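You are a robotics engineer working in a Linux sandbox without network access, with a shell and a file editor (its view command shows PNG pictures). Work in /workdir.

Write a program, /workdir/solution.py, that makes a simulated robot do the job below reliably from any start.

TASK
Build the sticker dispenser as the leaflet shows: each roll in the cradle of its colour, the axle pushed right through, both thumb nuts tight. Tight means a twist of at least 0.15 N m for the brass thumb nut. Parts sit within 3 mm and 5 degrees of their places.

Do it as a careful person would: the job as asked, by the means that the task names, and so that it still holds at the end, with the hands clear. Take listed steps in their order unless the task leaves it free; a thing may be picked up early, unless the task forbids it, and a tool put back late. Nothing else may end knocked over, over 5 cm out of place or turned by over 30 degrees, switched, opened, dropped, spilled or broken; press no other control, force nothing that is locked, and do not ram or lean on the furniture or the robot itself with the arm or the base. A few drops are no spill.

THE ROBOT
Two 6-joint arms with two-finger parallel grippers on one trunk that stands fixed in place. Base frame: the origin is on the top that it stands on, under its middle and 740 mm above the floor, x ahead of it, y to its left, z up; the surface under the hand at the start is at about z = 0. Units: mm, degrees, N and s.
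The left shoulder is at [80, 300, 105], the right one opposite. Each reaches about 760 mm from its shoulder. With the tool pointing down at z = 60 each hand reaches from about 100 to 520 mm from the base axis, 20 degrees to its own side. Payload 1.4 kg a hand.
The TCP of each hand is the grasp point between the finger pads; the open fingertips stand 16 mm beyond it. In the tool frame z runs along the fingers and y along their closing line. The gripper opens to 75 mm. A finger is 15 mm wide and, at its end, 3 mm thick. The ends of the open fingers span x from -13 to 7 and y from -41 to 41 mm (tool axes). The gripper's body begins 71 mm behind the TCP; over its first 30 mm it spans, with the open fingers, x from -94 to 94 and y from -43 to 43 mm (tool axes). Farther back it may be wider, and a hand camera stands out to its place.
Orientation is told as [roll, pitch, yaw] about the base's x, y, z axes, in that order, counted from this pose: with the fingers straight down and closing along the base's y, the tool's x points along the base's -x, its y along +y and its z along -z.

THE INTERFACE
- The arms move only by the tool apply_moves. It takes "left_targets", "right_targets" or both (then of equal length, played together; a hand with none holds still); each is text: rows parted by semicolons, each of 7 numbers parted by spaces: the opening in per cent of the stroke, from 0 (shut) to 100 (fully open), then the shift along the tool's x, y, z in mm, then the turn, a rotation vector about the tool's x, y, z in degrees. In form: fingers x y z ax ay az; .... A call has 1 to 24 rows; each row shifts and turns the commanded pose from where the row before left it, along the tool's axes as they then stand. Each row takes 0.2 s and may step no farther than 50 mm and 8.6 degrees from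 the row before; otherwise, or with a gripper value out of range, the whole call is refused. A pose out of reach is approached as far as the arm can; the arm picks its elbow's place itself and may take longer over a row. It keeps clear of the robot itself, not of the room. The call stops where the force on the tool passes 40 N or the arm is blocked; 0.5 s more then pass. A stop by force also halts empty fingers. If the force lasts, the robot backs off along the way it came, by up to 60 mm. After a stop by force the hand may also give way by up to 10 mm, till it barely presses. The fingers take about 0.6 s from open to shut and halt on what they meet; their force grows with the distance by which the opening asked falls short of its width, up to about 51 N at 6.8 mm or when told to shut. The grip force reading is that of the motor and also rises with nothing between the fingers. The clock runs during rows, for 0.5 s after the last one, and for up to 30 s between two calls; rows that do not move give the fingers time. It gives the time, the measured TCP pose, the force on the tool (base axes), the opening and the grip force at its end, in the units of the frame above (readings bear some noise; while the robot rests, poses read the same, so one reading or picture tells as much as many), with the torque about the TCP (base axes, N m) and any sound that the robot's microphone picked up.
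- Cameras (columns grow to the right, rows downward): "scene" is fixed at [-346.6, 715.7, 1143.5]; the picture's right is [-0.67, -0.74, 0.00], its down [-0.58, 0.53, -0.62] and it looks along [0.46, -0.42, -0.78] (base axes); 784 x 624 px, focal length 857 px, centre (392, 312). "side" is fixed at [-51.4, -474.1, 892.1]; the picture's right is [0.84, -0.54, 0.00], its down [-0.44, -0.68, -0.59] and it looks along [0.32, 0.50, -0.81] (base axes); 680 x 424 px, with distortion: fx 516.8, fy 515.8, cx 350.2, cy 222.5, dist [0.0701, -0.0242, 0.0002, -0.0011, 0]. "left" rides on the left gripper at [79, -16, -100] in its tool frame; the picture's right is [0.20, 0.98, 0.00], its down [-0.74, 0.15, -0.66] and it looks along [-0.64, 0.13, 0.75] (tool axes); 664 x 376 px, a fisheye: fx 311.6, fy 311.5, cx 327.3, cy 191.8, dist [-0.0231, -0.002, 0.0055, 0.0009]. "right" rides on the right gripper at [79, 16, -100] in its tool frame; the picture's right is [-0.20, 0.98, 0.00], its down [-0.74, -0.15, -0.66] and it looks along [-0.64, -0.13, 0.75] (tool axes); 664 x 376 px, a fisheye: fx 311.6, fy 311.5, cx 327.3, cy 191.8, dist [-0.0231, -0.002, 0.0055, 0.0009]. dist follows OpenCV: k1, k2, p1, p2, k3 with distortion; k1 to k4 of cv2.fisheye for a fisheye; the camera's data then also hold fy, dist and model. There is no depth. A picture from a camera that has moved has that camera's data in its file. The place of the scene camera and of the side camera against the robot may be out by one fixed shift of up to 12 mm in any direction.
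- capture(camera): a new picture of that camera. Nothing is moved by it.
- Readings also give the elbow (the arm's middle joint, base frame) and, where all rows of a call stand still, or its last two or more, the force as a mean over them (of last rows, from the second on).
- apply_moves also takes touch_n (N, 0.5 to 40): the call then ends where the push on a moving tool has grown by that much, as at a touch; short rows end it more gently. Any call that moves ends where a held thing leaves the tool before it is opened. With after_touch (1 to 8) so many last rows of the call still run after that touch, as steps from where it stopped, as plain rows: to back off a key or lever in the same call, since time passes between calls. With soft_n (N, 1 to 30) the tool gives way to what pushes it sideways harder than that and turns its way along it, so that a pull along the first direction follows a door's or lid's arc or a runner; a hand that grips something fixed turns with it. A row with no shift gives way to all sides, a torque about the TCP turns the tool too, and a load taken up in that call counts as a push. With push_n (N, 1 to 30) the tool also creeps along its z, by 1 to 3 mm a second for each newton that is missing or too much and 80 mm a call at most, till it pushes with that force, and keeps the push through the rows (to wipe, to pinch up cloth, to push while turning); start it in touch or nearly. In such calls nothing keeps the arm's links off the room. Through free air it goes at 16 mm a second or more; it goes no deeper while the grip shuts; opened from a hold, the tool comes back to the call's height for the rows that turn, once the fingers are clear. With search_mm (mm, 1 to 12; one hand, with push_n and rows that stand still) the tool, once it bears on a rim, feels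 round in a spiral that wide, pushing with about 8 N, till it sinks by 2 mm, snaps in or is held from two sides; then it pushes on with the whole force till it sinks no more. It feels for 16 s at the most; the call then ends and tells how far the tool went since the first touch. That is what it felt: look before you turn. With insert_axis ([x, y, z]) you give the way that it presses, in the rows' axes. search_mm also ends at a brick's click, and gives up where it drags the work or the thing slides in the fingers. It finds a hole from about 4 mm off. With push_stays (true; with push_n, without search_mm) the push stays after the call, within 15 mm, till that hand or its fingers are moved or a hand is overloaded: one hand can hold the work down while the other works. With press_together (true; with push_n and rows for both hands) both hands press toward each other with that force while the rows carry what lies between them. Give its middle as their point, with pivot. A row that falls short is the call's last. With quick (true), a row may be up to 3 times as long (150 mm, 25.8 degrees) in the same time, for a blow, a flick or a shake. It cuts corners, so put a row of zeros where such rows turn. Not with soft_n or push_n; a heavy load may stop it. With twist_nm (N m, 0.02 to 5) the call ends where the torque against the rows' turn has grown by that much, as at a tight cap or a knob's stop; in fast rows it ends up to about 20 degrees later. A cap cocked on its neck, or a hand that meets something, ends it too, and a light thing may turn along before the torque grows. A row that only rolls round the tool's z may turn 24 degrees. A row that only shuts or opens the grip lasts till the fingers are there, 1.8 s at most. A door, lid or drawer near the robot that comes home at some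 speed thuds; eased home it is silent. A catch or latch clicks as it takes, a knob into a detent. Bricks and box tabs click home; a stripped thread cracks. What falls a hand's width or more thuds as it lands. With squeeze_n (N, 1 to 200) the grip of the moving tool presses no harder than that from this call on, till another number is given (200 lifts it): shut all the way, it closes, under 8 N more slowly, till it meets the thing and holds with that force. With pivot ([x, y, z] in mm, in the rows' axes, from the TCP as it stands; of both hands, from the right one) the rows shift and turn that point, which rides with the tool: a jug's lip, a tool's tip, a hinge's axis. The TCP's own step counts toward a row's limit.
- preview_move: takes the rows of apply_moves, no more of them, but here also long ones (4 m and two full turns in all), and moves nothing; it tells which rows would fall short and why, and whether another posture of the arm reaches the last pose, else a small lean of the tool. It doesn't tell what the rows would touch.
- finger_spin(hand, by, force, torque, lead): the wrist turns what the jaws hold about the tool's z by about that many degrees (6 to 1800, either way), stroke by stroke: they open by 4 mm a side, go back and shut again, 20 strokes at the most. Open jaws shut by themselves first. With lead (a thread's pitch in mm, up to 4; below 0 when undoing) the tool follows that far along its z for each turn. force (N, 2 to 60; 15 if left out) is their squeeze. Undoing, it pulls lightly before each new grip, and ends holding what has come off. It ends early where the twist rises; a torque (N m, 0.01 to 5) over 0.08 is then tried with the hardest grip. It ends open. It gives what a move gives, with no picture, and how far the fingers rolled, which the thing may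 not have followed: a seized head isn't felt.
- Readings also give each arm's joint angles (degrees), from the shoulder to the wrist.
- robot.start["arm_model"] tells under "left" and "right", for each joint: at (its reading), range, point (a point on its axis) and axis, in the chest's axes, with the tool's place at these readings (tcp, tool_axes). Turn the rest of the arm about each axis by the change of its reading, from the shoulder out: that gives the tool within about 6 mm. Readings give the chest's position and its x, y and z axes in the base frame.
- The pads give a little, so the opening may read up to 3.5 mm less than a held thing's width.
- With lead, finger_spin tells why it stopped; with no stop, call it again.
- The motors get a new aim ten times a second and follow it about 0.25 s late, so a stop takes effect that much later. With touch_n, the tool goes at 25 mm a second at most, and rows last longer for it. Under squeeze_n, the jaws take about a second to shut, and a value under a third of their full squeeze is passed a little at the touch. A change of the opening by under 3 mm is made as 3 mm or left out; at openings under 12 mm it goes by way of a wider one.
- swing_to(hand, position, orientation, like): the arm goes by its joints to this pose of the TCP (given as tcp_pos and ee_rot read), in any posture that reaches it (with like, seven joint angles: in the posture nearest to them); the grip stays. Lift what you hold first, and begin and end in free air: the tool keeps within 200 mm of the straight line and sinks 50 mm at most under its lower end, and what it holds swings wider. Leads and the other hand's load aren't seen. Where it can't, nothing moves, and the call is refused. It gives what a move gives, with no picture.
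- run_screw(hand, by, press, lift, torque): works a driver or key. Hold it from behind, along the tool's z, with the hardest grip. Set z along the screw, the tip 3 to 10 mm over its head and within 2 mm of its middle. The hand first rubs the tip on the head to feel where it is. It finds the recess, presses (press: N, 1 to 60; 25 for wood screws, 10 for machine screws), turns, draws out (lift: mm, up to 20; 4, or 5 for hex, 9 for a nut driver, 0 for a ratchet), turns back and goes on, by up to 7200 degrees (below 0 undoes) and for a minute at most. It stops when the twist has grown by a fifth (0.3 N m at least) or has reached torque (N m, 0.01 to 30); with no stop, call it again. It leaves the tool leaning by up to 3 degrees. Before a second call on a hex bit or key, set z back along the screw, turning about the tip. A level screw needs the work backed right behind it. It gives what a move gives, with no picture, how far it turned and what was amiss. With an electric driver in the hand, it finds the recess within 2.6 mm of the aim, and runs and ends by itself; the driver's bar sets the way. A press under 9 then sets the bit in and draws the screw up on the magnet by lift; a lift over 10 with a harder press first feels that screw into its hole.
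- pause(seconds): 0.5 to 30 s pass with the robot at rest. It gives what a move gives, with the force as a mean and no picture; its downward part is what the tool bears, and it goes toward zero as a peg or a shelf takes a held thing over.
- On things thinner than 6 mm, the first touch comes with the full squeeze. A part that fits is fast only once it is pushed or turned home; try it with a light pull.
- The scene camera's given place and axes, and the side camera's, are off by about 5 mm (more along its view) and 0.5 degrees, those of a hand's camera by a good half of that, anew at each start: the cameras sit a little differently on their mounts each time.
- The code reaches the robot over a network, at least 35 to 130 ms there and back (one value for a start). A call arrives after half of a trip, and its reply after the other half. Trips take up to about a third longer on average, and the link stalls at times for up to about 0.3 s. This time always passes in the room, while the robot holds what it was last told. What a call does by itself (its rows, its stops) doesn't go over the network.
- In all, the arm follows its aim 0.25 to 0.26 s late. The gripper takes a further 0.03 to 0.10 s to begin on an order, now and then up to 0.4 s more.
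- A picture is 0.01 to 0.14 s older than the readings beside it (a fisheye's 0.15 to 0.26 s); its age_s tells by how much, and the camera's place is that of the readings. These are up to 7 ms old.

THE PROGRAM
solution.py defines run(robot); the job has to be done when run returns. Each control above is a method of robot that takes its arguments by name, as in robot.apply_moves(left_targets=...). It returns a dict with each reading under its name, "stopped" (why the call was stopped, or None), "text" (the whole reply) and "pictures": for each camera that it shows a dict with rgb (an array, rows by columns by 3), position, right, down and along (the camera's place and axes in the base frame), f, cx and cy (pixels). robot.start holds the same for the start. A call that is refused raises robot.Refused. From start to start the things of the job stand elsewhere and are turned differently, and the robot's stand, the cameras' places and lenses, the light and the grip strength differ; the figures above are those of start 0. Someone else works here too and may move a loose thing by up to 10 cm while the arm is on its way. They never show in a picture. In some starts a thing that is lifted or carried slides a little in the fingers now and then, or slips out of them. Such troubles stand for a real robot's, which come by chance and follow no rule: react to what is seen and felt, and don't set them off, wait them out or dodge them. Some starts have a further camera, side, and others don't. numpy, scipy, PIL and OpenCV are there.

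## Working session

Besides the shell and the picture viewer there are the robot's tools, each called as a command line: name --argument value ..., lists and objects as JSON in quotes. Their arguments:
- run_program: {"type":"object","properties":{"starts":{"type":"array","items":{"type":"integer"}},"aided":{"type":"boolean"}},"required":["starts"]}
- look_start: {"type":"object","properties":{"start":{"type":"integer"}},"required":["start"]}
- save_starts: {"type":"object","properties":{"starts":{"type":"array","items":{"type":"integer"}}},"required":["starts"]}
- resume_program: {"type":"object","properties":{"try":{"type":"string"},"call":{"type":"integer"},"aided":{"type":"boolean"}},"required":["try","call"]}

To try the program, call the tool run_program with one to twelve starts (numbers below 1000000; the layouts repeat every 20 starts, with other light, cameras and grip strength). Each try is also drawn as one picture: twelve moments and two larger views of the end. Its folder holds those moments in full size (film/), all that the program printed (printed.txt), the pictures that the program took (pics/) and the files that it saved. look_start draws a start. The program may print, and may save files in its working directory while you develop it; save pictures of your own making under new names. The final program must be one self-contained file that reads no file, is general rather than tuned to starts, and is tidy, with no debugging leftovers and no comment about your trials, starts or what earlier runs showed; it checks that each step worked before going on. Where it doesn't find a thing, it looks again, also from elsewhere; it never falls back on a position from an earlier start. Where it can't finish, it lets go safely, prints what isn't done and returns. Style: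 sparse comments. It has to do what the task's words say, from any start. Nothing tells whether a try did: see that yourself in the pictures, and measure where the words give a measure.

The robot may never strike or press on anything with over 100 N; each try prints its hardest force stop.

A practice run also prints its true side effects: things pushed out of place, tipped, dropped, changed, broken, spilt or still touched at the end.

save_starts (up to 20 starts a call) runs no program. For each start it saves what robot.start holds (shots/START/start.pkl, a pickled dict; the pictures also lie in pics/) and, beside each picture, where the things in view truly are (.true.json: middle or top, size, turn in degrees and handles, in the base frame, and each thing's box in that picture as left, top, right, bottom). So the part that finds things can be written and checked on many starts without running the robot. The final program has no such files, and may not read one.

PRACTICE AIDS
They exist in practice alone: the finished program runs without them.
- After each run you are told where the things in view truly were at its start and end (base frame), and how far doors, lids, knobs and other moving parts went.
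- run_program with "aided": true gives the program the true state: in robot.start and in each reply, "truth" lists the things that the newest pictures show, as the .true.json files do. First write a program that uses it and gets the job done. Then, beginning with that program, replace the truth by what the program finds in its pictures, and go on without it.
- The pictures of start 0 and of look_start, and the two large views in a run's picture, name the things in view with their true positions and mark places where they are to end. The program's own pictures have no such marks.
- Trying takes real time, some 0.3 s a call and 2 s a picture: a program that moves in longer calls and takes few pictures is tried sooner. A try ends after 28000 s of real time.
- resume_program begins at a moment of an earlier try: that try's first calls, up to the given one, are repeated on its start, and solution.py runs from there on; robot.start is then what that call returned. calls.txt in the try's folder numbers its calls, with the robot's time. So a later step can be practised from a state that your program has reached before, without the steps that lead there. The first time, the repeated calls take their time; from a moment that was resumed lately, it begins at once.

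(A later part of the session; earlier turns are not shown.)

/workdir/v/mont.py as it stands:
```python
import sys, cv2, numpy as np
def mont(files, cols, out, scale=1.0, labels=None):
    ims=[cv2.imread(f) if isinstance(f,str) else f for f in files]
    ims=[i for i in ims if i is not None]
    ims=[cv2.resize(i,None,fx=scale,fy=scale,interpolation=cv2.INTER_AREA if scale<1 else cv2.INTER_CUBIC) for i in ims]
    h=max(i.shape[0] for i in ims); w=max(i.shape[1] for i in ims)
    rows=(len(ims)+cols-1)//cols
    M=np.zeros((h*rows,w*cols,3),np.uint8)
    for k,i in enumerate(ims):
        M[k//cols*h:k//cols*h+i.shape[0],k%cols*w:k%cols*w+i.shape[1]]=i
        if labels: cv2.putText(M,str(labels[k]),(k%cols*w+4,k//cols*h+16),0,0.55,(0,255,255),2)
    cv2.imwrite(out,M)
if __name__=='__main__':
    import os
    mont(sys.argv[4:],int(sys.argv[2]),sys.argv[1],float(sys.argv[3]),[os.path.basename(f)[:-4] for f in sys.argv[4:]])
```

```bash
cd /workdir; cat src/b_vision.py; cat dev/lib.py
```

```text
# ---------------------------------------------------------------- seeing

DARK, VIVID, PLAIN, LIGHT = range(4)


class Shape:
    """Convex solids and hole rims in one frame, with sample points along their edges."""

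    def __init__(self):
        self.solids = []
        self.corners = np.zeros((0, 3))
        self.rows = []

    def solid(self, corners, look=None, spacing=2.5, creases=False, hides=True):
        hull = ConvexHull(corners)
        normals = hull.equations[:, :3]
        if hides:
            planes = hull.equations[np.unique(hull.equations.round(4), axis=0, return_index=True)[1]]
            middle = (corners.min(0) + corners.max(0)) / 2
            self.solids.append((planes, middle, norm(corners - middle).max()))
        for face, others in enumerate(hull.neighbors if look is not None else ()):
            for k, other in enumerate(others):
                bend = normals[face] @ normals[other]
                if other > face and bend < 0.9995:
                    i, j = np.delete(hull.simplices[face], k)
                    self._edge(corners, i, j, normals[face], normals[other], look, spacing, creases and bend < 0.8)
        self.corners = np.vstack([self.corners, corners])
        return self

    def rim(self, corners, facing, look):
        for i in range(len(corners)):
            inward = 0.02 * unit(corners.mean(0) - corners[i])
            self._edge(corners, i, (i + 1) % len(corners), facing + inward, inward - facing, look, 99, None)
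        self.corners = np.vstack([self.corners, corners])
        return self

    def _edge(self, corners, i, j, n1, n2, look, spacing, crease):
        count = max(1, round(norm(corners[i] - corners[j]) / spacing))
        first = len(self.corners)
        for t in (np.arange(count) + 0.5) / count:
            self.rows.append((first + i, first + j, t, look, 2 if crease is None else crease, *n1, *n2))

    def done(self):
        rows = np.array(self.rows, float).reshape(-1, 11)
        a, b = self.corners[rows[:, 0].astype(int)], self.corners[rows[:, 1].astype(int)]
        self.points, self.tangents = a + rows[:, 2:3] * (b - a), unit(b - a)
        self.look, self.mode = rows[:, 3].astype(int), rows[:, 4].astype(int)
        self.n1, self.n2 = rows[:, 5:8], rows[:, 8:]
        return self

    def hides(self, eye, points, margin=0.0):
        """Which points cannot be seen from the eye, with every solid grown by the margin."""
        rays = points - eye
        lengths = norm(rays)
        hidden = np.zeros(len(points), bool)
        for planes, middle, radius in self.solids:
            along = np.clip(rays @ (middle - eye) / lengths ** 2, 0, 1)
            near = np.flatnonzero(~hidden & (norm(eye + along[:, None] * rays - middle) < radius + 2 * abs(margin)))
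            if len(near):
                slope = rays[near] @ planes[:, :3].T + 1e-9
                t = -(planes[:, :3] @ eye + planes[:, 3] - margin) / slope
                enter = np.where(slope < 0, t, 0).max(1)
                hidden[near] = enter < np.minimum(np.where(slope > 0, t, 1).min(1), 1)
        return hidden


class View:
    """A picture with its lens, its camera's pose T and the solids that stand in its way."""

    def __init__(self, picture):
        self.lens = {k: v for k, v in picture.items() if k != 'rgb'}
        axes = np.array([picture['right'], picture['down'], picture['along']], float).T
        self.T = pose(picture['position'], Rotation.from_matrix(axes).as_matrix())
        self.rgb = cv2.GaussianBlur(picture['rgb'].astype(np.float32), (0, 0), 0.7)
        self.focal = np.array([picture['f'], picture.get('fy', picture['f'])])
        self.middle = np.array([picture['cx'], picture['cy']]) - 0.5
        self.fisheye = picture.get('model') == 'fisheye'
        self.blockers = []

    def _bent(self, theta):
        return theta * np.polyval([*self.lens['dist'][::-1], 1], theta ** 2)

    def pixels(self, points):
        p = act(inv(self.T), points)
        if self.fisheye:
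            r = np.hypot(p[..., :1], p[..., 1:2]) + 1e-9
            xy = p[..., :2] / r * self._bent(np.minimum(np.arctan2(r, p[..., 2:]), 1.5))
        else:
            xy = np.clip(p[..., :2] / np.maximum(p[..., 2:], 1), -1.2, 1.2)
            if 'dist' in self.lens:
                r2 = (xy ** 2).sum(-1, keepdims=True)
                xy = xy * (1 + self.lens['dist'][0] * r2 + self.lens['dist'][1] * r2 ** 2)
        return xy * self.focal + self.middle

    def rays(self, pixels):
        xy = (np.asarray(pixels, float) - self.middle) / self.focal
        r = norm(xy)[..., None] + 1e-9
        theta = r if self.fisheye else np.arctan(r)
        for _ in range(4 if self.fisheye else 0):
            theta = theta + r - self._bent(theta)
        return np.concatenate([xy / r * np.sin(theta), np.cos(theta)], -1) @ self.T[:3, :3].T

    def on_level(self, pixels, z):
        rays = self.rays(pixels)
        return self.T[:3, 3] + rays * (z - self.T[2, 3]) / np.minimum(rays[..., 2:], -1e-3)

    def inside(self, pixels, border=3):
        ok = ((pixels >= border) & (pixels <= np.array(self.rgb.shape[1::-1]) - 1 - border)).all(-1)
        return ok & (norm(pixels - self.middle) < 325 - border) if self.fisheye else ok

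    def shows(self, points, skip=None):
        ok = self.inside(self.pixels(points))
        for shape, T, margin in self.blockers:
            if shape is not skip:
                back = inv(T)
                ok[ok] = ~shape.hides(act(back, self.T[:3, 3]), act(back, points[ok]), margin)
        return ok

    def colours(self, pixels, image=None):
        flat = pixels.reshape(-1, 2).astype(np.float32)
        padded = np.vstack([flat, np.zeros((-len(flat) % 512 or 512, 2), np.float32)]).reshape(-1, 512, 2)
        image = self.rgb if image is None else image
        found = cv2.remap(image, padded, None, cv2.INTER_LINEAR, borderMode=cv2.BORDER_REPLICATE)
        return found.reshape(padded.size // 2, -1)[:len(flat)].reshape(pixels.shape[:-1] + image.shape[2:])

    def outline(self, shape, T):
        """Indices of the shape's edge points that should show, and their kind of contrast."""
        eye = act(inv(T), self.T[:3, 3])
        sight = unit(eye - shape.points)
        f1, f2 = (sight * shape.n1).sum(1), (sight * shape.n2).sum(1)
        contour = np.where(shape.mode == 2, f1 > 0.2, f1 * f2 < 0)
        index = np.flatnonzero(contour | ((shape.mode == 1) & (f1 > 0.1) & (f2 > 0.1)))
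        index = index[self.shows(act(T, shape.points[index]), shape)]
        index = index[~shape.hides(eye, shape.points[index] + 0.3 * sight[index], -0.15)]
        return index, np.where(contour[index], shape.look[index], PLAIN)

    def edge_frames(self, shape, T, index):
        """Pixels of edge points and the picture's directions that point outward there."""
        points, tangents = act(T, shape.points[index]), shape.tangents[index] @ T[:3, :3].T
        across = unit(np.cross(tangents, points - self.T[:3, 3]))
        across *= np.sign((across * ((shape.n1 + shape.n2)[index] @ T[:3, :3].T)).sum(1) + 1e-9)[:, None]
        uv = self.pixels(points)
        normals = unit(self.pixels(points + 0.2 * tangents) - uv) @ [[0, 1], [-1, 0]]
        return uv, normals * np.sign(((self.pixels(points + 0.2 * across) - uv) * normals).sum(1) + 1e-12)[:, None]

    def contrast(self, uv, normals, look, reach):
        """How much like the expected edge the picture is, at whole pixels across each edge point."""
        across = np.arange(-reach - 1, reach + 2)[None, :, None, None] * normals[:, None, None]
        along = np.array([-1.5, 0, 1.5])[None, None, :, None] * (normals @ [[0, 1], [-1, 0]])[:, None, None]
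        rgb = self.colours(uv[:, None, None] + across + along).mean(2)
        rise = rgb[:, 2:] - rgb[:, :-2]
        vivid = np.ptp(rgb, axis=2)
        kinds = [rise.mean(2), vivid[:, :-2] - vivid[:, 2:], norm(rise) / 1.7, -rise.mean(2)]
        return np.maximum(np.choose(look[:, None], kinds), 0)

    def matches(self, shape, T, index, look, reach):
        """For each edge point the picture's nearest fitting edge: pixel, direction and weight."""
        uv, normals = self.edge_frames(shape, T, index)
        c = self.contrast(uv, normals, look, reach + 1)
        before, here, after = c[:, :-2], c[:, 1:-1], c[:, 2:]
        offsets = np.arange(-reach, reach + 1)
        merit = np.sqrt(here) * ((here >= before) & (here > after)) * np.exp(-(offsets / reach) ** 2)
        k = merit.argmax(1)
        before, here, after, merit = (a[np.arange(len(k)), k] for a in (before, here, after, merit))
        offset = offsets[k] + (after - before) / (2 * np.maximum(2 * here - before - after, 1e-3))
        weight = (merit > 0) * np.clip((here - 3) / 15, 0, 1)
        return uv + np.clip(offset, -reach - 1, reach + 1)[:, None] * normals, normals, weight


class Fit:
    def __init__(self, T, share, count, spread):
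        self.T, self.share, self.count, self.spread = T, share, count, spread


def align(views, shape, T, sigma, frame=None, reaches=(6, 4, 2, 2), start=None):
    """The pose near T at which the shape's edges lie on those of the views.

    sigma holds the expected errors (mm, degrees) along and about the axes of the frame.
    """
    frame = T if frame is None else frame
    local = inv(frame) @ T
    sigma = np.asarray(sigma, float)
    prior = np.linalg.inv(sigma) if sigma.ndim == 2 else np.diag(sigma ** -2)
    x = np.zeros(6) if start is None else gap(np.eye(4), inv(frame) @ start @ inv(local))
    for reach in reaches:
        now = frame @ nudge(x) @ local
        found, hits, count = [], 0, 0
        for view in views:
            index, look = view.outline(shape, now)
            found.append((view, shape.points[index], *view.matches(shape, now, index, look, reach)))

        def misses(x):
            now = frame @ nudge(x) @ local
            return np.concatenate([((v.pixels(act(now, p)) - uv) * n).sum(1) for v, p, uv, n, _ in found])

        weight = np.concatenate([f[4] for f in found])
        miss = misses(x)
        J = np.array([(misses(x + 0.01 * e) - miss) / 0.01 for e in np.eye(6)]).T
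        for scale in (0.6, 0.4, 0.3, 0.3):
            w = weight / (1 + (miss / (scale * reach)) ** 2) ** 2 / 2
            H = J.T @ (J * w[:, None]) + prior
            step = -np.linalg.solve(H, J.T @ (w * miss) + prior @ x)
            x, miss = x + step, miss + J @ step
    hits = (weight * (abs(miss) < 1)).sum()
    return Fit(frame @ nudge(x) @ local, hits / max(len(miss), 1), hits, np.linalg.inv(H))


def search(views, shape, poses, blur=1.5, most=250):
    """Rates poses that lie near the first one by the edges that the views show under them."""
    total, count = np.zeros(len(poses)), 0
    stack = np.array(poses)
    for view in views:
        index, look = view.outline(shape, poses[0])
        keep = np.linspace(0, len(index) - 1, min(most, len(index))).astype(int)
        index, look = index[keep], look[keep]
        normals = view.edge_frames(shape, poses[0], index)[1]
        soft = cv2.GaussianBlur(view.rgb, (0, 0), blur)
        soft = np.dstack([soft.mean(2), np.ptp(soft, axis=2)])
        slopes = np.dstack([*np.gradient(soft, axis=(1, 0))]).astype(np.float32) * 2.5 * blur
        uv = view.pixels(np.einsum('kij,nj->kni', stack[:, :3, :3], shape.points[index]) + stack[:, None, :3, 3])
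        g = view.colours(uv, slopes)
        light, vivid = (g[..., :2] * normals[:, :1] + g[..., 2:] * normals[:, 1:]).transpose(2, 0, 1)
        c = np.maximum(np.choose(look[None], [light, -vivid, np.hypot(light, vivid) / 2, -light]), 0)
        total += (c / (c + 20) * view.inside(uv)).sum(1)
        count += len(index)
    return total / max(count, 1)


def around(T, frame, spans, steps):
    """T and a grid of poses about it, along and about the axes of the frame."""
    axes = [np.arange(-(s // d), s // d + 1) * d if s else [0] for s, d in zip(spans, steps)]
    grid = np.array([(0,) * 6, *itertools.product(*axes)], float)
    nudges = np.tile(np.eye(4), (len(grid), 1, 1))
    nudges[:, :3, :3], nudges[:, :3, 3] = turn(grid[:, 3:]), grid[:, :3]
    return frame @ nudges @ inv(frame) @ T
import sys,os,glob,pickle,json,time
sys.path.insert(0,'/workdir/v')
from mont import mont
for f in sorted(glob.glob('/workdir/src/[a-y]_*.py')):
    exec(compile(open(f).read(),f,'exec'))
np.set_printoptions(precision=2,suppress=True,linewidth=170)
def rpy(r,p,y): return Rotation.from_euler('xyz',[r,p,y],degrees=True).as_matrix()@np.diag([-1.,1,-1])
def overlay(view,items,s=2,crop=None,gamma=.7,rot=True):
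    im=(255*(np.clip(view.rgb,0,255)/255)**gamma).astype('u1')[...,::-1]
    x0,y0,x1,y1=crop or (0,0,im.shape[1],im.shape[0])
    x0=max(0,int(x0));y0=max(0,int(y0));x1=int(x1);y1=int(y1)
    im=cv2.resize(np.ascontiguousarray(im[y0:y1,x0:x1]),None,fx=s,fy=s,interpolation=cv2.INTER_CUBIC)
    cols=[(0,255,0),(255,255,0),(0,0,255),(255,0,255)]
    for shape,T in items:
        idx,look=view.outline(shape,T)
        for (u,v),l in zip(view.pixels(act(T,shape.points[idx])),look):
            cv2.circle(im,(int(((u-x0+.5)*s-.5)*16),int(((v-y0+.5)*s-.5)*16)),12 if s<3 else 20,cols[l],-1,cv2.LINE_AA,4)
    return cv2.rotate(im,cv2.ROTATE_180) if rot and view.fisheye else im
def planeview(view,O,U,V,ur,vr,s,gamma=.6,step=10):
    us=np.arange(ur[0],ur[1],np.sign(ur[1]-ur[0])/s);vs=np.arange(vr[0],vr[1],np.sign(vr[1]-vr[0])/s)
    Pp=np.array(O,float)+us[None,:,None]*U+vs[:,None,None]*V
    uv=view.pixels(Pp).astype('f4')
    im=cv2.remap(view.rgb,uv,None,cv2.INTER_CUBIC)
    im=np.ascontiguousarray((255*(np.clip(im,0,255)/255)**gamma).astype('u1')[...,::-1])
    for u in range(-1000,1000,step):
        if min(ur)<u<max(ur):
            c=int(abs(u-ur[0])*s); cv2.putText(im,str(u),(c-10,12),0,.35,(0,255,255))
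            for v in range(-1000,1000,step):
                if min(vr)<v<max(vr): cv2.circle(im,(c,int(abs(v-vr[0])*s)),1,(0,255,255),-1)
    for v in range(-1000,1000,step):
        if min(vr)<v<max(vr): cv2.putText(im,str(v),(0,int(abs(v-vr[0])*s)+4),0,.35,(0,255,255))
    return im
def tcp(r,h): return pose(r[h+'_tcp_pos'],rpy(*r[h+'_ee_rot']))
def start(s): return pickle.load(open(f'/workdir/shots/{s}/start.pkl','rb'))
```

```bash
cd /workdir; cat dev/base0.py; cat dev/ba.py; cat dev/ba_kit.py
```

```text
import pickle, time
import numpy as np, cv2
from scipy.spatial.transform import Rotation as Rot
np.set_printoptions(precision=2,suppress=True,linewidth=170)
R0=np.diag([-1.,1.,-1.])
def rpy(r,p,y): return Rot.from_euler('xyz',[r,p,y],degrees=True).as_matrix()@R0
def to_rpy(R): return Rot.from_matrix(R@R0).as_euler('xyz',degrees=True)
def rv(v): return Rot.from_rotvec(np.radians(v)).as_matrix()
def unrv(R): return np.degrees(Rot.from_matrix(R).as_rotvec())
SY={'left':300.,'right':-300.}
def ik(hand,p,R):
    """returns joints (j1 ccw, j2, j3, j4, j5 offset, j6 ccw) and margin"""
    W=np.asarray(p,float)-44*R[:,0]-166.3*R[:,2]-[60,SY[hand],105]
    a=np.arctan2(W[1],W[0]); c,s=np.cos(a),np.sin(a)
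    Rl=np.array([[c,s,0],[-s,c,0],[0,0,1]])@R
    z=Rl[:,2]; j5=np.arcsin(z[1]); pit=np.arctan2(z[0],-z[2])
    r=np.hypot(W[0],W[1])-20-74*np.sin(pit); h=W[2]+74*np.cos(pit)
    D=np.hypot(r,h); L1,L2=264.,252.24
    ce=(L1*L1+D*D-L2*L2)/(2*L1*D)
    if abs(ce)>1: return None,-99
    j2=np.arctan2(r,h)-np.arccos(ce)
    fa=np.arctan2(r-L1*np.sin(j2),h-L1*np.cos(j2))
    j3=np.degrees(fa-j2)+13.76
    j2=np.degrees(j2); j4=180-np.degrees(pit)-j2-j3
    a5=np.array([np.cos(pit),0,np.sin(pit)])
    j6=np.degrees(np.arctan2(-a5@Rl[:,1],-a5@Rl[:,0]))
    q=np.array([np.degrees(a),j2,j3,j4,np.degrees(j5),j6])
    m=min(118-j2,j2+88,j3-20,175-j3,88-abs(j4),88-abs(q[4]),118-abs(j6),148-abs(q[0]))
    return q,m
class Arm:
    def __init__(s,robot,hand,log):
        s.r=robot;s.h=hand;s.log=log;s.rep=robot.start
        s.p,s.R=s.read(); s.g=100
    def read(s):
        return np.array(s.rep[s.h+'_tcp_pos'],float),rpy(*s.rep[s.h+'_ee_rot'])
    def go(s,p,R,g=None,step=30,ang=7,hold=0,**kw):
        p=np.array(p,float)
        if g is not None: s.g=g
        w=unrv(s.R.T@R); n=max(1,int(np.ceil(max(np.linalg.norm(p-s.p)/step,np.linalg.norm(w)/ang))))
        rows=[];Rc=s.R.copy()
        for i in range(n):
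            rows.append([s.g,*(Rc.T@(p-s.p)/n),*(w/n)]);Rc=Rc@rv(w/n)
        rows+=[[s.g,0,0,0,0,0,0]]*hold
        for i in range(0,len(rows),24):
            s.rep=s.r.apply_moves(**{s.h+'_targets':';'.join(' '.join('%.3f'%v for v in r) for r in rows[i:i+24])},**kw)
            if s.rep['stopped']: print('STOP',s.rep['stopped']);break
        s.p,s.R=p,R
        a,B=s.read()
        print(s.h,'t',s.rep['time_s'],'cmd',p,to_rpy(R),'err',a-p,unrv(B@R.T),'F',s.rep[s.h+'_contact_force'],'q',s.rep[s.h+'_joint angles'],list(s.rep.get('pictures',{})))
        return s.rep
    def snap(s,tag,cams=None):
        for c in cams or [s.h]:
            r=s.r.capture(camera=c); r=dict(r); r['tag']=tag; s.log.append(r)
exec(open('/workdir/dev/lib.py').read())
from types import SimpleNamespace as NS
class Bare(Shape):
    def solid(s,c,*a,**k): s.corners=np.vstack([s.corners,c]);return s
    def rim(s,c,*a,**k): s.corners=np.vstack([s.corners,c]);return s
    def done(s): return s
def bundle(build,params,obs,poses,psig,reaches,fixed=(),verbose=True):
    """build(NS,Shape)->dict of shapes; obs: (view, pose index, [(key,T)], extra blockers); poses: camera poses"""
    names=[k for k in params if k not in fixed]; val={k:(v[0] if isinstance(v,tuple) else v) for k,v in params.items()}
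    sig=np.array([params[k][1] if isinstance(params[k],tuple) else 3. for k in names]); v0=np.array([val[k] for k in names],float)
    P0=[T.copy() for T in poses]; n=len(names); N=n+6*len(poses)
    for reach in reaches:
        shapes=build(NS(**val),Shape); dC={k:[] for k in shapes}
        for k in names:
            b=build(NS(**{**val,k:val[k]+.01}),Bare)
            for key in shapes: dC[key].append((b[key].corners-shapes[key].corners)/.01)
        dC={k:np.array(v).reshape(n,-1,3) for k,v in dC.items()}
        data=[]
        for view,pi,items,extra in obs:
            view.T=poses[pi]; view.blockers=[(shapes[k],T,.0) for k,T in items if len(items)>1]+extra(view.T)
            for key,T in items:
                sh=shapes[key]; idx,look=view.outline(sh,T)
                if len(idx)==0: continue
                uv,nr,w=view.matches(sh,T,idx,look,reach)
                Pw=act(T,sh.points[idx]); u0=view.pixels(Pw); r=((u0-uv)*nr).sum(1)
                G=np.stack([((view.pixels(Pw+.01*e)-u0)*nr).sum(1)/.01 for e in np.eye(3)],1)
                rows=np.array(sh.rows)[idx]; i,j,t=rows[:,0].astype(int),rows[:,1].astype(int),rows[:,2]
                dP=dC[key][:,i]*(1-t)[None,:,None]+dC[key][:,j]*t[None,:,None]
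                Jp=np.einsum('knc,nc->nk',dP,G@T[:3,:3])
                Jc=-np.hstack([G,np.cross(Pw-view.T[:3,3],G)*np.pi/180])
                data.append((pi,np.hstack([Jp,Jc]),r,w,key))
        x=np.zeros(N)
        cur=np.r_[np.array([val[k] for k in names])-v0,np.concatenate([gap(a,b) for a,b in zip(P0,poses)])]
        pr=np.r_[sig,np.concatenate([psig[i] if np.ndim(psig)==2 else psig for i in range(len(poses))])]**-2.
        for sc in (.6,.4,.3,.3):
            H=np.diag(pr);g=pr*(cur+x)
            for pi,J,r,w,_ in data:
                ix=np.r_[:n,n+6*pi:n+6*pi+6]; rr=r+J@x[ix]; ww=w/(1+(rr/(sc*reach))**2)**2
                H[np.ix_(ix,ix)]+=J.T@(J*ww[:,None]);g[ix]+=J.T@(ww*rr)
            x-=np.linalg.solve(H,g)
        for k,d in zip(names,x): val[k]+=d
        for i in range(len(poses)): poses[i]=moved(poses[i],x[n+6*i:n+6*i+6])
        if verbose:
            st={}
            for pi,J,r,w,key in data: st.setdefault(key,[]).append((abs(r)<.7)*w)
            print(reach,{k:round(np.concatenate(v).mean(),2) for k,v in st.items()})
    for view,pi,items,extra in obs: view.T=poses[pi]
    sd=np.sqrt(np.diag(np.linalg.inv(H)))[:n]
    if verbose: print(', '.join(f'{k}={val[k]:.2f}'+('?' if s>.5 else '') for k,s in zip(names,sd)))
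    return val,build(NS(**val),Shape)
MOUNT={'left':pose([78.6,-16.3,-100],Rotation.from_matrix(np.array([[0.2029,0.9792,0],[-0.7385,0.153,-0.6566],[-0.643,0.1333,0.7542]]).T).as_matrix()),
'right':pose([78.6,16.3,-100],Rotation.from_matrix(np.array([[-0.2029,0.9792,0],[-0.7385,-0.153,-0.6566],[-0.643,-0.1333,0.7542]]).T).as_matrix())}
exec(open('/workdir/dev/ba_fing.py').read().split("if __name__")[0].replace('def build','def buildf').replace('par=','parf='))
fv,fposes=pickle.load(open('dev/fing.pkl','rb')); FS=buildf(NS(**fv),Shape)
BODY=Shape().solid(box((-94,10),(-62,62),(-100,-68))).done()
def handblock(h,w,mount):
    m=np.diag([1,-1,1,1.]) if h=='right' else np.eye(4)
    def f(Tc):
        Tt=Tc@inv(mount)
        return [(FS['far'],Tt@m@pose([0,w/2,0]),1.5),(FS['near'],Tt@m@pose([0,-w/2,0]),1.5),(BODY,Tt,1.)]
    return f
par=dict(bx=0,by=0,pitch=33,ww=11,wi=10,wo=27,wm=22,wz0=28,wzi=27,wz1=37,wz2=35,
 fx0=-82,fx1=46,fy=130,fz=20,rx=45,ry=112,rz=31,sx=-65,sy=114,sr=7,sz=38,tr=3,tz=54,tz1=52,
 kx0=-150,kx1=170,ky0=-440,ky1=440,kz=(12,.01),
 cw=11,ci=12,co=25,cz=20,czo=20,cm=22,
 rrx=25,rrw=5,rrz=22,rrg=2,rre=12,
 vy0=-57,vy1=83,vw=6,vx=16,vz=30,vi=10,
 qy0=220,qy1=370,qw=5,qx=18,qz=24,
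 pa=34,pz0=7,pz1=20,pt=17,ph=37,pr=5,pw=(40,.1),pH=(48,.1),pT=(1.5,.05),
 bh=114,br=4,bz=(24.5,.3),bt=(4.5,.5),bl=(126,.3),bw=(10,.3),
 ar=4,az=(28,.3),ak=-101,ak0=(-123,.3),akr=(10,.3),at=(123,.3),at1=110,atr=1.5)
def build(p,S):
    c=S()
    for k in range(6):
        y=p.by+(k-2.5)*p.pitch
        for s in (1,-1):
            c.solid(prism([(p.bx+s*x,z) for x,z in ((p.wi,p.wzi),(p.wo,p.wz0),(p.wo,p.wz2),(p.wm,p.wz1))],(y-p.ww,y+p.ww)),VIVID,1.5)
    b=S()
    b.solid(box((p.fx0,p.fx1),(p.by-p.fy,p.by+p.fy),(12,p.fz)),DARK,2)
    for s in (1,-1): b.solid(box((p.bx+s*41,p.bx+s*p.rx),(p.by-p.ry,p.by+p.ry),(19,p.rz)),DARK if s>0 else None)
    b.solid(box((-41,41),(-110,110),(19,26)))
    st=S()
    for s in (1,-1):
        st.solid(lathe((p.sx,p.by+s*p.sy,0),Z,[(p.fz,p.sr),(p.sz,p.sr)],24),PLAIN,1.5,True)
        st.solid(lathe((p.sx,p.by+s*p.sy,0),Z,[(p.sz-1,p.tr),(p.tz1,p.tr),(p.tz,p.tr-1)],24),PLAIN,1.)
    k=S().solid(box((p.kx0,p.kx1),(p.ky0,p.ky1),(p.kz-.3,p.kz)),PLAIN,6)
    ch=S()
    for x0 in (-25,85):
        for y in (-215,-300,-385):
            for s in (1,-1):
                ch.solid(prism([(x0+s*x,z) for x,z in ((p.ci,12),(p.co,12),(p.co,p.czo),(p.cm,p.cz))],(y-p.cw,y+p.cw)),VIVID,2)
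    w=S()
    ys=[176-p.rre]+[176+39*i+s*p.rrg for i in range(7) for s in (-1,1)]+[410+p.rre]
    for s in (1,-1):
        for i in range(8): w.solid(box((50+s*p.rrx-p.rrw,50+s*p.rrx+p.rrw),ys[2*i:2*i+2],(12,p.rrz)),VIVID,2)
    v=S()
    for y in (p.vy0,p.vy1):
        for s in (1,-1): v.solid(prism([(120+s*x,z) for x,z in ((0,12),(p.vx,12),(p.vx,p.vz),(p.vi,p.vz),(0,22))],(y-p.vw,y+p.vw)),VIVID,1.5)
    q=S()
    for y in (p.qy0,p.qy1): q.solid(box((-90-p.qx,-90+p.qx),(y-p.qw,y+p.qw),(12,p.qz)),VIVID,1.5)
    pl=S()
    for i in range(7):
        y=176+39*i
        pl.solid(prism([(50+s*x,12+z) for s in (1,-1) for x,z in ((p.pa,0),(p.pw,p.pz0),(p.pw,p.pz1),(p.pt,p.pH))],(y-p.pT,y+p.pT)),PLAIN,2,True)
        for s in (1,-1): pl.rim(ring((50,y+s*1.5,12+p.ph),Y,p.pr,20),s*Y,PLAIN)
    ba=S().solid(box((-90-p.bw,-90+p.bw),(295-p.bl,295+p.bl),(p.bz,p.bz+p.bt)),PLAIN,2.5,True)
    for s in (1,-1): ba.rim(ring((-90,295+s*p.bh,p.bz+p.bt),Z,p.br,20),Z,PLAIN)
    ax=S().solid(lathe((120,0,p.az),Y,[(p.ak-1,p.ar),(p.at1,p.ar),(p.at,p.atr)],24),PLAIN,2).solid(lathe((120,0,p.az),Y,[(p.ak0,p.akr),(p.ak,p.akr)],32),VIVID,1.5)
    return {k:v.done() for k,v in dict(cradle=c,base=b,stud=st,board=k,chock=ch,rack=w,v=v,q=q,plates=pl,bar=ba,axle=ax).items()}
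ROLL=Shape().solid(lathe((0,0,0),X,[(-11,27.5),(11,27.5)],24)).done()
KIT=pose([340,80,0])
def load():
    out=[]
    L=pickle.load(open('runs/003_start1/log.pkl','rb'))
    rolls=[(ROLL,pose(t['centre'],turn([0,0,t['yaw']])),2) for t in json.load(open('shots/1/pics/000_side.true.json'))['things'] if 'roll' in t['name']]
    log,mv=pickle.load(open('runs/004_start1/log.pkl','rb'))
    W={m[4]:m[3] for m in mv}
    for i,r in list(enumerate(log))+[(None,r) for r in L if r['tag'][:4] not in('leaf','shut')]:
        h,pic=list(r['pictures'].items())[0]
        w=75 if i is None else W[i][h+'_width']
        v=View(pic); st=start(1); given=inv(tcp(st,h))@View(st['pictures'][h]).T
        mount=fposes[2+(h=='right')]; v.tcp=v.T@inv(given); v.T=v.tcp@mount; v.h=h; v.mount=mount; v.tag=r['tag']
        hb=handblock(h,w,mount); v.extra=lambda T,hb=hb: hb(T)+rolls
        out.append(v)
    return out
if __name__=='__main__':
    V=load(); val={k:(v[0] if isinstance(v,tuple) else v) for k,v in par.items()}; sh=build(NS(**val),Shape)
    good=[]
    for i,v in enumerate(V):
        v.blockers=v.extra(v.T)+[(s,KIT,0) for s in sh.values()]
        n=len(v.outline(sh['cradle'],KIT)[0])
        if n<150 or v.tag in('fing','small'): continue
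        F=pose(v.T[:3,3],v.T[:3,:3])
        P=around(KIT,F,(0,0,8,8,8,4),(1,1,8,.5,.5,2)); sc=search([v],sh['cradle'],P,2,120); T=P[sc.argmax()]
        f=align([v],sh['cradle'],T,(10,10,10,3,3,3),F,(8,6,4,3))
        v.T=KIT@inv(f.T)@v.T; 
        if f.share>.55: good.append(i)
    obs=[(V[i],k,[(key,KIT) for key in ('cradle','base','stud')],V[i].extra) for k,i in enumerate(good)]
    poses=[V[i].T for i in good]
    val,sh=bundle(build,par,obs,poses,np.array([8,8,8,3,3,3.]),(8,6,5,4,3,3,2,2),fixed=[k for k in par if k[0] not in 'wfst' and k not in('pitch','rx','ry','rz')])
    pickle.dump((val,{i:V[i].T for i in good}),open('dev/kit1.pkl','wb'))
    mont([overlay(V[i],[(s,KIT) for s in sh.values()],s=1.45) for i in good[0:24:4]],2,'v/m.png')
```

```bash
cd /workdir; cat dev/ba_fing.py; cat dev/ba_kit2.py dev/ba_kit3.py; cat dev/fric.py; cat solution.py | sed -n 45,120p; cat v/mont.py; cat shots/1/pics/000_side.true.json | head -c 2500
```

```text
exec(open('/workdir/dev/ba.py').read())
par=dict(z0=(16,.3),n0=(6,1),f0=(-6,2),o0=3,z1=(2,2),f1=(-16,2),z2=(-12,2),n2=(7,1),f2=(-25,2),i2=(.8,.5),o2=7,z3=(-56,3),n3=(10,1),f3=(-52,2),i3=(2.5,1),o3=23,o3b=24,z3b=(-64,3),zt=(-68,2),xt=(10,1))
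def build(p,S):
    out={}
    for key,s in (('far',1),('near',-1)):
        sh=S()
        tip=[(p.n0,0,p.z0),(p.f0,0,p.z0),(p.n0,p.o0,p.z0),(p.f0,2,p.z0),(p.f1,p.i2/2,p.z1)]
        mid=[(p.n2,p.i2,p.z2),(p.f2,p.i2,p.z2),(p.n2,p.o2,p.z2),(p.f2,5,p.z2)]
        z3,o3=(p.z3,p.o3) if s>0 else (p.z3b,p.o3b)
        top=[(p.n3,p.i3,-56),(p.f3,p.i3,-56),(p.n3,o3,z3),(p.f3,15,-56)]
        sh.solid(np.array(tip+mid)*[1,s,1],DARK,1.).solid(np.array(mid+top)*[1,s,1],DARK,1.5)
        sh.solid(box((-60,p.xt),(2*s,24*s),(-75,-60 if s<0 else -55)))
        out[key]=sh.done()
    return out
if __name__=='__main__':
    obs=[];poses=[]
    MIR=np.diag([1,-1,1,1.])
    def add(pic,h,w,pi):
        v=View(pic); m=MIR if h=='right' else np.eye(4)
        body=Shape().solid(box((-94,14),(-43,43),(-100,-63))).done()
        obs.append((v,pi,[('far',m@pose([0,w/2,0])),('near',m@pose([0,-w/2,0]))],lambda T:[(body,np.eye(4),0)]))
    log,mv=pickle.load(open('runs/004_start1/log.pkl','rb'))
    for s in range(20):
        st=start(s)
        for h in ('left','right'):
            add(st['pictures'][h],h,st[h+'_width'],len(poses))
            if s==1:
                for k in range(1,5):
                    i=k+(0 if h=='left' else 48); w=[m[3][h+'_width'] for m in mv if m[4]==i][-1]; print(h,w)
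                    for _ in range(4): add(log[i]['pictures'][h],h,w,len(poses))
            poses.append(MOUNT[h].copy())
    val,sh=bundle(build,par,obs,poses,np.array([1.5,1.5,1.5,.2,.2,.2]),(10,8,6,4,3,2,2,2))
    G=np.array([gap(MOUNT[('left','right')[i%2]],p) for i,p in enumerate(poses)])
    Gg=np.array([gap(MOUNT[h],inv(tcp(start(s),h))@View(start(s)['pictures'][h]).T) for s in range(20) for h in('left','right')])
    print(G[::2].mean(0),G[1::2].mean(0),G.std(0),[np.corrcoef(G[:,i],Gg[:,i])[0,1].round(2) for i in range(6)]);print(np.c_[G,Gg][:8])
    pickle.dump((val,poses),open('dev/fing.pkl','wb'))
    mont([overlay(obs[i][0],[(sh[k],T) for k,T in obs[i][2]],s=2.2,crop=(110,110,560,376)) for i in (2,7,15,19)],2,'v/m.png')
exec(open('/workdir/dev/ba_kit.py').read().split("if __name__=='__main__':\n    V=")[0])
val,PT=pickle.load(open('dev/kit1.pkl','rb'))
V=load()
for k in ('bx','fx0','fx1','sx'): val[k]-=5
for k in par: par[k]=(val[k],par[k][1]) if isinstance(par[k],tuple) else val[k]
for i in PT: V[i].T=shifted(PT[i],[-5,0,0])
keys=('cradle','base','stud','board','chock','rack','v','q','plates','bar','axle')
good=sorted(PT)
def go(good,reaches):
    obs=[(V[i],k,[(key,KIT) for key in keys],V[i].extra) for k,i in enumerate(good)]
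    val,sh=bundle(build,par,obs,[V[i].T for i in good],np.array([8,8,8,3,3,3.]),reaches)
    for k in par: par[k]=(val[k] if par[k][1]>1 else par[k][0],par[k][1]) if isinstance(par[k],tuple) else val[k]
    return val,sh
val,sh=go(good,(5,5,4,4,3))
allsh=Shape()
for i,v in enumerate(V):
    if i in good or v.tag=='small' or (v.tag=='fing' and i not in(0,48)): continue
    j=min([j for j in good if V[j].h==v.h],key=lambda j:norm(gap(V[j].tcp,v.tcp)*[1,1,1,2,2,2]))
    v.T=moved(v.tcp,gap(V[j].tcp,V[j].T@inv(v.mount)))@v.mount
    v.blockers=v.extra(v.T)+[(s,KIT,-.3) for s in sh.values()]
    F=v.T.copy(); P=around(KIT,F,(0,0,8,4,4,2),(1,1,8,.5,.5,2))
    sc=sum(search([v],sh[k],P,2,80)*min(1,len(v.outline(sh[k],KIT)[0])/200) for k in keys if k not in('stud',))
    v.T=KIT@inv(P[sc.argmax()])@v.T; good.append(i)
val,sh=go(good,(6,5,4,3,2,2))
pickle.dump((val,{i:V[i].T for i in good}),open('dev/kit2.pkl','wb'))
ims=[]
for i in (5,17,20,21,58,64):
    V[i].blockers=V[i].extra(V[i].T)+[(s,KIT,-.3) for s in sh.values()]
    ims.append(overlay(V[i],[(s,KIT) for s in sh.values()],s=1.45))
mont(ims,2,'v/m.png')
exec(open('/workdir/dev/ba_kit.py').read().split("if __name__=='__main__':\n    V=")[0])
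val,PT=pickle.load(open('dev/kit2.pkl','rb'))
V=load()
for k in par:
    if not isinstance(par[k],tuple): par[k]=val[k]
for k in ('by','ky0','ky1','vy0','vy1','qy0','qy1'): par[k]-=1
par.update(ar=(4,.1),atr=1.5,at1=112,pr=(4.6,.2),ph=37,rrg=(2,.2),pitch=(33,.02),bl=124,pa=38,pz0=4,pz1=16,rre=11.5)
for i in PT: V[i].T=shifted(PT[i],[0,-1,0])
keys=('cradle','base','stud','board','chock','rack','v','q','plates','bar','axle')
good=sorted(PT)
obs=[(V[i],k,[(key,KIT) for key in keys],V[i].extra) for k,i in enumerate(good)]
val,sh=bundle(build,par,obs,[V[i].T for i in good],np.array([8,8,8,3,3,3.]),(2,2,2),fixed=('pT','ar','pr','rrg','pitch'))
for k in par: par[k]=val[k] if k in('pT','ar','pr','rrg','pitch') or not isinstance(par[k],tuple) else par[k]
val,sh=bundle(build,par,obs,[V[i].T for i in good],np.array([8,8,8,3,3,3.]),(2,2,2),fixed=('pT',))
pickle.dump((val,{i:V[i].T for i in good}),open('dev/kit3.pkl','wb'))
def avg(idx,O,U,Vv,ur,vr,s,g=.6):
    return np.mean([planeview(V[i],O,U,Vv,ur,vr,s,g) for i in idx],0).astype('u1')
a=[avg([64],[390,254.5,12],X,Z,(-48,48),(56,-8),9,.8),avg([21],[390,491.5,12],X,Z,(-48,48),(56,-8),9,.8),
 avg([5,69,68],[330,80,30],Y,X,(125,29),(50,-50),9,.5),avg([71,10,9],[330,80,30],Y,X,(125,29),(50,-50),9,.5)]
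mont(a,2,'v/m.png')
import sys; sys.path.insert(0,'dev')
from base0 import *
log,mv=pickle.load(open('runs/004_start1/log.pkl','rb'))
print([k for k,m in enumerate(mv) if 'out of reach' in m[3]['text']])
def T(p,R): M=np.eye(4);M[:3,:3]=R;M[:3,3]=p;return M
W,H=300,260
im=np.full((H*2,W*6,3),255,'u1')
for seg in (range(32,78),range(79,124)):
    h='left'
    C=[T(mv[k][1],mv[k][2]) for k in seg]; M=[T(mv[k][3][h+'_tcp_pos'],rpy(*mv[k][3][h+'_ee_rot'])) for k in seg]
    R=Rot.from_matrix([m[:3,:3]@c[:3,:3].T for c,m in zip(C,M)]).mean().as_matrix()
    t=np.mean([m[:3,3]-R@c[:3,3] for c,m in zip(C,M)],0)
    C=[T(t,R)@c for c in C]
    QC=np.array([ik(h,c[:3,3],c[:3,:3])[0] for c in C]);QM=np.array([ik(h,c[:3,3],c[:3,:3])[0] for c in M])
    E=QM-QC
    print(QM[0])
    for j in range(6):
        cv2.line(im,(j*W,H//2),(j*W+W,H//2),(200,200,200));cv2.line(im,(j*W+W//2,0),(j*W+W//2,H*2),(200,200,200))
        for k in range(1,len(E)):
            u=QC[k,j]-QM[k-1,j]
            cv2.circle(im,(int(j*W+W/2+np.clip(u,-2,2)*70),int(H/2-E[k,j]*140)),2,(0,0,255) if k%2 else (255,0,0),-1)
            cv2.circle(im,(int(j*W+W/2+np.clip(u,-2,2)*70),int(H*1.5-np.clip(QM[k,j]-QM[k-1,j],-2,2)*70)),2,(0,0,255) if k%2 else (255,0,0),-1)
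        cv2.line(im,(j*W,H+H//2),(j*W+W,H+H//2),(200,200,200))
cv2.imwrite(f'v/f_{h}.png',im)
            s.rep=s.r.apply_moves(**{s.h+'_targets':';'.join(' '.join('%.3f'%v for v in r) for r in rows[i:i+24])},**kw)
            if s.rep['stopped']: print('STOP',s.rep['stopped']);break
        s.p,s.R=p,R
        a,B=s.read()
        print(s.h,'t',s.rep['time_s'],'cmd',p,to_rpy(R),'err',a-p,unrv(B@R.T),'F',s.rep[s.h+'_contact_force'],'q',s.rep[s.h+'_joint angles'],list(s.rep.get('pictures',{})))
        return s.rep
    def snap(s,tag,cams=None):
        for c in cams or [s.h]:
            r=s.r.capture(camera=c); r=dict(r); r['tag']=tag; s.log.append(r)
def run(robot):
    log=[];mv=[]
    rng=np.random.default_rng(1)
    L=Arm(robot,'left',log);Rr=Arm(robot,'right',log)
    def go(A,p,R,**k):
        r=A.go(p,R,**k); mv.append((A.h,np.array(p,float),R,{a:b for a,b in r.items() if a not in('pictures','truth')},len(log)))
    def look(A,t,d,r,p,y,tag,g=100):
        R=rpy(r,p,y); s=1 if A.h=='left' else -1
        along=R@[-.643,.133*s,.754]
        P=np.array(t)-along*d
        P[2]=max(P[2],84)
        q,m=ik(A.h,P,R)
        if m<3: print('skip',tag,P,m);return
        go(A,P,R,g=g,hold=1);A.snap(tag)
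    try:
        for g in (100,70,45,20,0):
            go(L,[250,520,120],rpy(0,0,0),g=g,hold=3);L.snap('fing')
        go(L,[300,300,120],rpy(0,0,0),g=100)
        for t,d,r,p,y in [([330,150,25],70,0,0,0),([330,80,25],110,0,10,0),([330,20,25],80,0,0,0),([330,0,25],80,0,-20,-20),([330,80,25],90,0,10,-45),([330,120,25],80,0,15,-90),([330,130,25],80,-20,0,-90),([330,130,25],80,0,0,-130),([330,100,25],80,0,0,-150),([300,160,25],80,10,10,-60),([330,140,25],80,0,-25,0),([330,140,25],80,0,0,40),([330,140,25],80,0,0,80),([300,180,25],90,0,20,0),([340,120,25],150,0,0,-30)]:
            look(L,t,d,r,p,y,'base')
        go(L,[300,250,120],rpy(0,0,0))
        for t,d,r,p,y in [([390,260,40],80,0,0,70),([390,260,40],80,20,0,80),([390,300,40],80,0,0,30),([390,300,40],80,0,-20,0),([390,370,40],130,0,10,0),([390,450,40],80,0,0,-30),([390,480,40],80,0,0,-80),([390,490,40],80,-15,0,-90),([250,480,25],90,0,0,-60),([250,480,25],90,0,0,0),([250,370,25],90,0,-15,0),([250,370,25],120,0,15,0),([250,270,25],80,0,0,0),([250,290,25],80,0,0,80),([440,170,25],80,0,0,0),([440,170,25],80,0,0,-70),([440,80,25],90,0,-15,0)]:
            look(L,t,d,r,p,y,'left')
        for c,R in (([340,160,100],rpy(0,0,0)),([340,0,100],rpy(0,-20,0))):
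            p=np.array(c,float)
            go(L,p,R,hold=1)
            for k in range(45):
                p=p+rng.normal(size=3)*[1,3,6][k%3]*.7-(p-c)*.1
                go(L,p,R@rv(rng.normal(size=3)*.7),hold=k%2)
                if k%5==0: L.snap('small')
        go(L,[300,350,130],rpy(0,0,0))
        go(Rr,[330,-250,150],rpy(0,0,0))
        for g in (100,70,45,20,0):
            go(Rr,[230,-100,120],rpy(0,0,0),g=g,hold=3);Rr.snap('fing')
        for t,d,r,p,y in [([330,0,25],100,0,0,0),([330,20,25],100,0,0,45),([330,20,25],100,0,0,90),([330,20,25],100,0,0,130),([330,80,25],100,25,0,90),([330,120,25],100,35,0,80),([440,-30,25],100,0,-10,30),([440,-30,25],100,10,0,90),([380,-220,12],170,0,0,0),([380,-200,12],170,0,0,-60),([300,-200,12],170,0,0,-90),([230,-200,12],130,0,15,0),([230,-200,12],130,0,0,60),([300,-200,12],170,0,0,90),([150,-200,12],170,0,25,30)]:
            look(Rr,t,d,r,p,y,'right')
    finally:
        pickle.dump((log,mv),open('log.pkl','wb'))
import sys, cv2, numpy as np
def mont(files, cols, out, scale=1.0, labels=None):
    ims=[cv2.imread(f) if isinstance(f,str) else f for f in files]
    ims=[i for i in ims if i is not None]
    ims=[cv2.resize(i,None,fx=scale,fy=scale,interpolation=cv2.INTER_AREA if scale<1 else cv2.INTER_CUBIC) for i in ims]
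    h=max(i.shape[0] for i in ims); w=max(i.shape[1] for i in ims)
    rows=(len(ims)+cols-1)//cols
    M=np.zeros((h*rows,w*cols,3),np.uint8)
    for k,i in enumerate(ims):
        M[k//cols*h:k//cols*h+i.shape[0],k%cols*w:k%cols*w+i.shape[1]]=i
        if labels: cv2.putText(M,str(labels[k]),(k%cols*w+4,k//cols*h+16),0,0.55,(0,255,255),2)
    cv2.imwrite(out,M)
if __name__=='__main__':
    import os
    mont(sys.argv[4:],int(sys.argv[2]),sys.argv[1],float(sys.argv[3]),[os.path.basename(f)[:-4] for f in sys.argv[4:]])
{"time_s": 0.0, "things": [{"name": "divider plate", "centre": [390.0, 490.0, 36.0], "size": [80.0, 3.0, 48.0], "yaw": 0.0, "tilt": 0, "foot_top_z": [12.0, 60.0], "box": [213, 118, 242, 148]}, {"name": "divider plate", "centre": [390.0, 451.0, 36.0], "size": [80.0, 3.0, 48.0], "yaw": 0.0, "tilt": 0, "foot_top_z": [12.0, 60.0], "box": [225, 126, 254, 156]}, {"name": "divider plate", "centre": [390.0, 412.0, 36.0], "size": [80.0, 3.0, 48.0], "yaw": 0.0, "tilt": 0, "foot_top_z": [12.0, 60.0], "box": [237, 133, 266, 163]}, {"name": "divider plate", "centre": [390.0, 373.0, 36.0], "size": [80.0, 3.0, 48.0], "yaw": 0.0, "tilt": 0, "foot_top_z": [12.0, 60.0], "box": [249, 140, 278, 170]}, {"name": "divider plate", "centre": [390.0, 334.0, 36.0], "size": [80.0, 3.0, 48.0], "yaw": 0.0, "tilt": 0, "foot_top_z": [12.0, 60.0], "box": [261, 147, 291, 178]}, {"name": "divider plate", "centre": [390.0, 295.0, 36.0], "size": [80.0, 3.0, 48.0], "yaw": 0.0, "tilt": 0, "foot_top_z": [12.0, 60.0], "box": [274, 155, 304, 187]}, {"name": "divider plate", "centre": [390.0, 256.0, 36.0], "size": [80.0, 3.0, 48.0], "yaw": 0.0, "tilt": 0, "foot_top_z": [12.0, 60.0], "box": [287, 162, 318, 195]}, {"name": "purple sticker roll", "centre": [482.0, -213.0, 40.0], "size": [22.0, 55.0, 55.0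], "yaw": -4.0, "tilt": 0, "foot_top_z": [12.0, 67.0]}, {"name": "yellow sticker roll", "centre": [315.0, -135.0, 40.0], "size": [22.0, 55.0, 55.0], "yaw": -90.0, "tilt": 0, "foot_top_z": [12.0, 67.0], "box": [422, 280, 455, 318]}, {"name": "green sticker roll", "centre": [474.0, -317.0, 40.0], "size": [22.0, 55.0, 55.0], "yaw": -177.0, "tilt": 0, "foot_top_z": [12.0, 67.0], "box": [575, 285, 619, 322]}, {"name": "blue sticker roll", "centre": [366.0, -76.0, 40.0], "size": [22.0, 55.0, 55.0], "yaw": 85.0, "tilt": 0, "foot_top_z": [12.0, 67.0], "box": [412, 246, 445, 281]}, {"name": "red sticker roll", "centre": [315.0, -305.0, 40.0], "size": [22.0, 55.0, 55.0], "yaw": -90.0, "tilt": 0, "foot_top_z": [12.0, 67.0], "box": [519, 341, 555, 385]}, {"name": "orange sticker roll", "centre": [322.0, -250.0, 40.0], "size": [22.0, 55.0, 55.0], "yaw": -122.0, "tilt": 0, "foot_top_z": [12.0, 67.0]}, {"name": "steel axle", "centre": [460.0, 80.0, 28.0], "size": [246.0, 20.0, 20.0], "yaw": -90.0, "tilt": 0, "foot_top_z": [18.0, 38.0], "box": [345, 174, 448, 236]}, {"name": "peel bar", "centre": [250.0, 375.0, 27.0], "size": [252.0, 20.0, 5.0], "yaw": -90.0, "tilt": 0, "foot_top_z": [24.0, 29.0], "box": [176, 159, 25
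```

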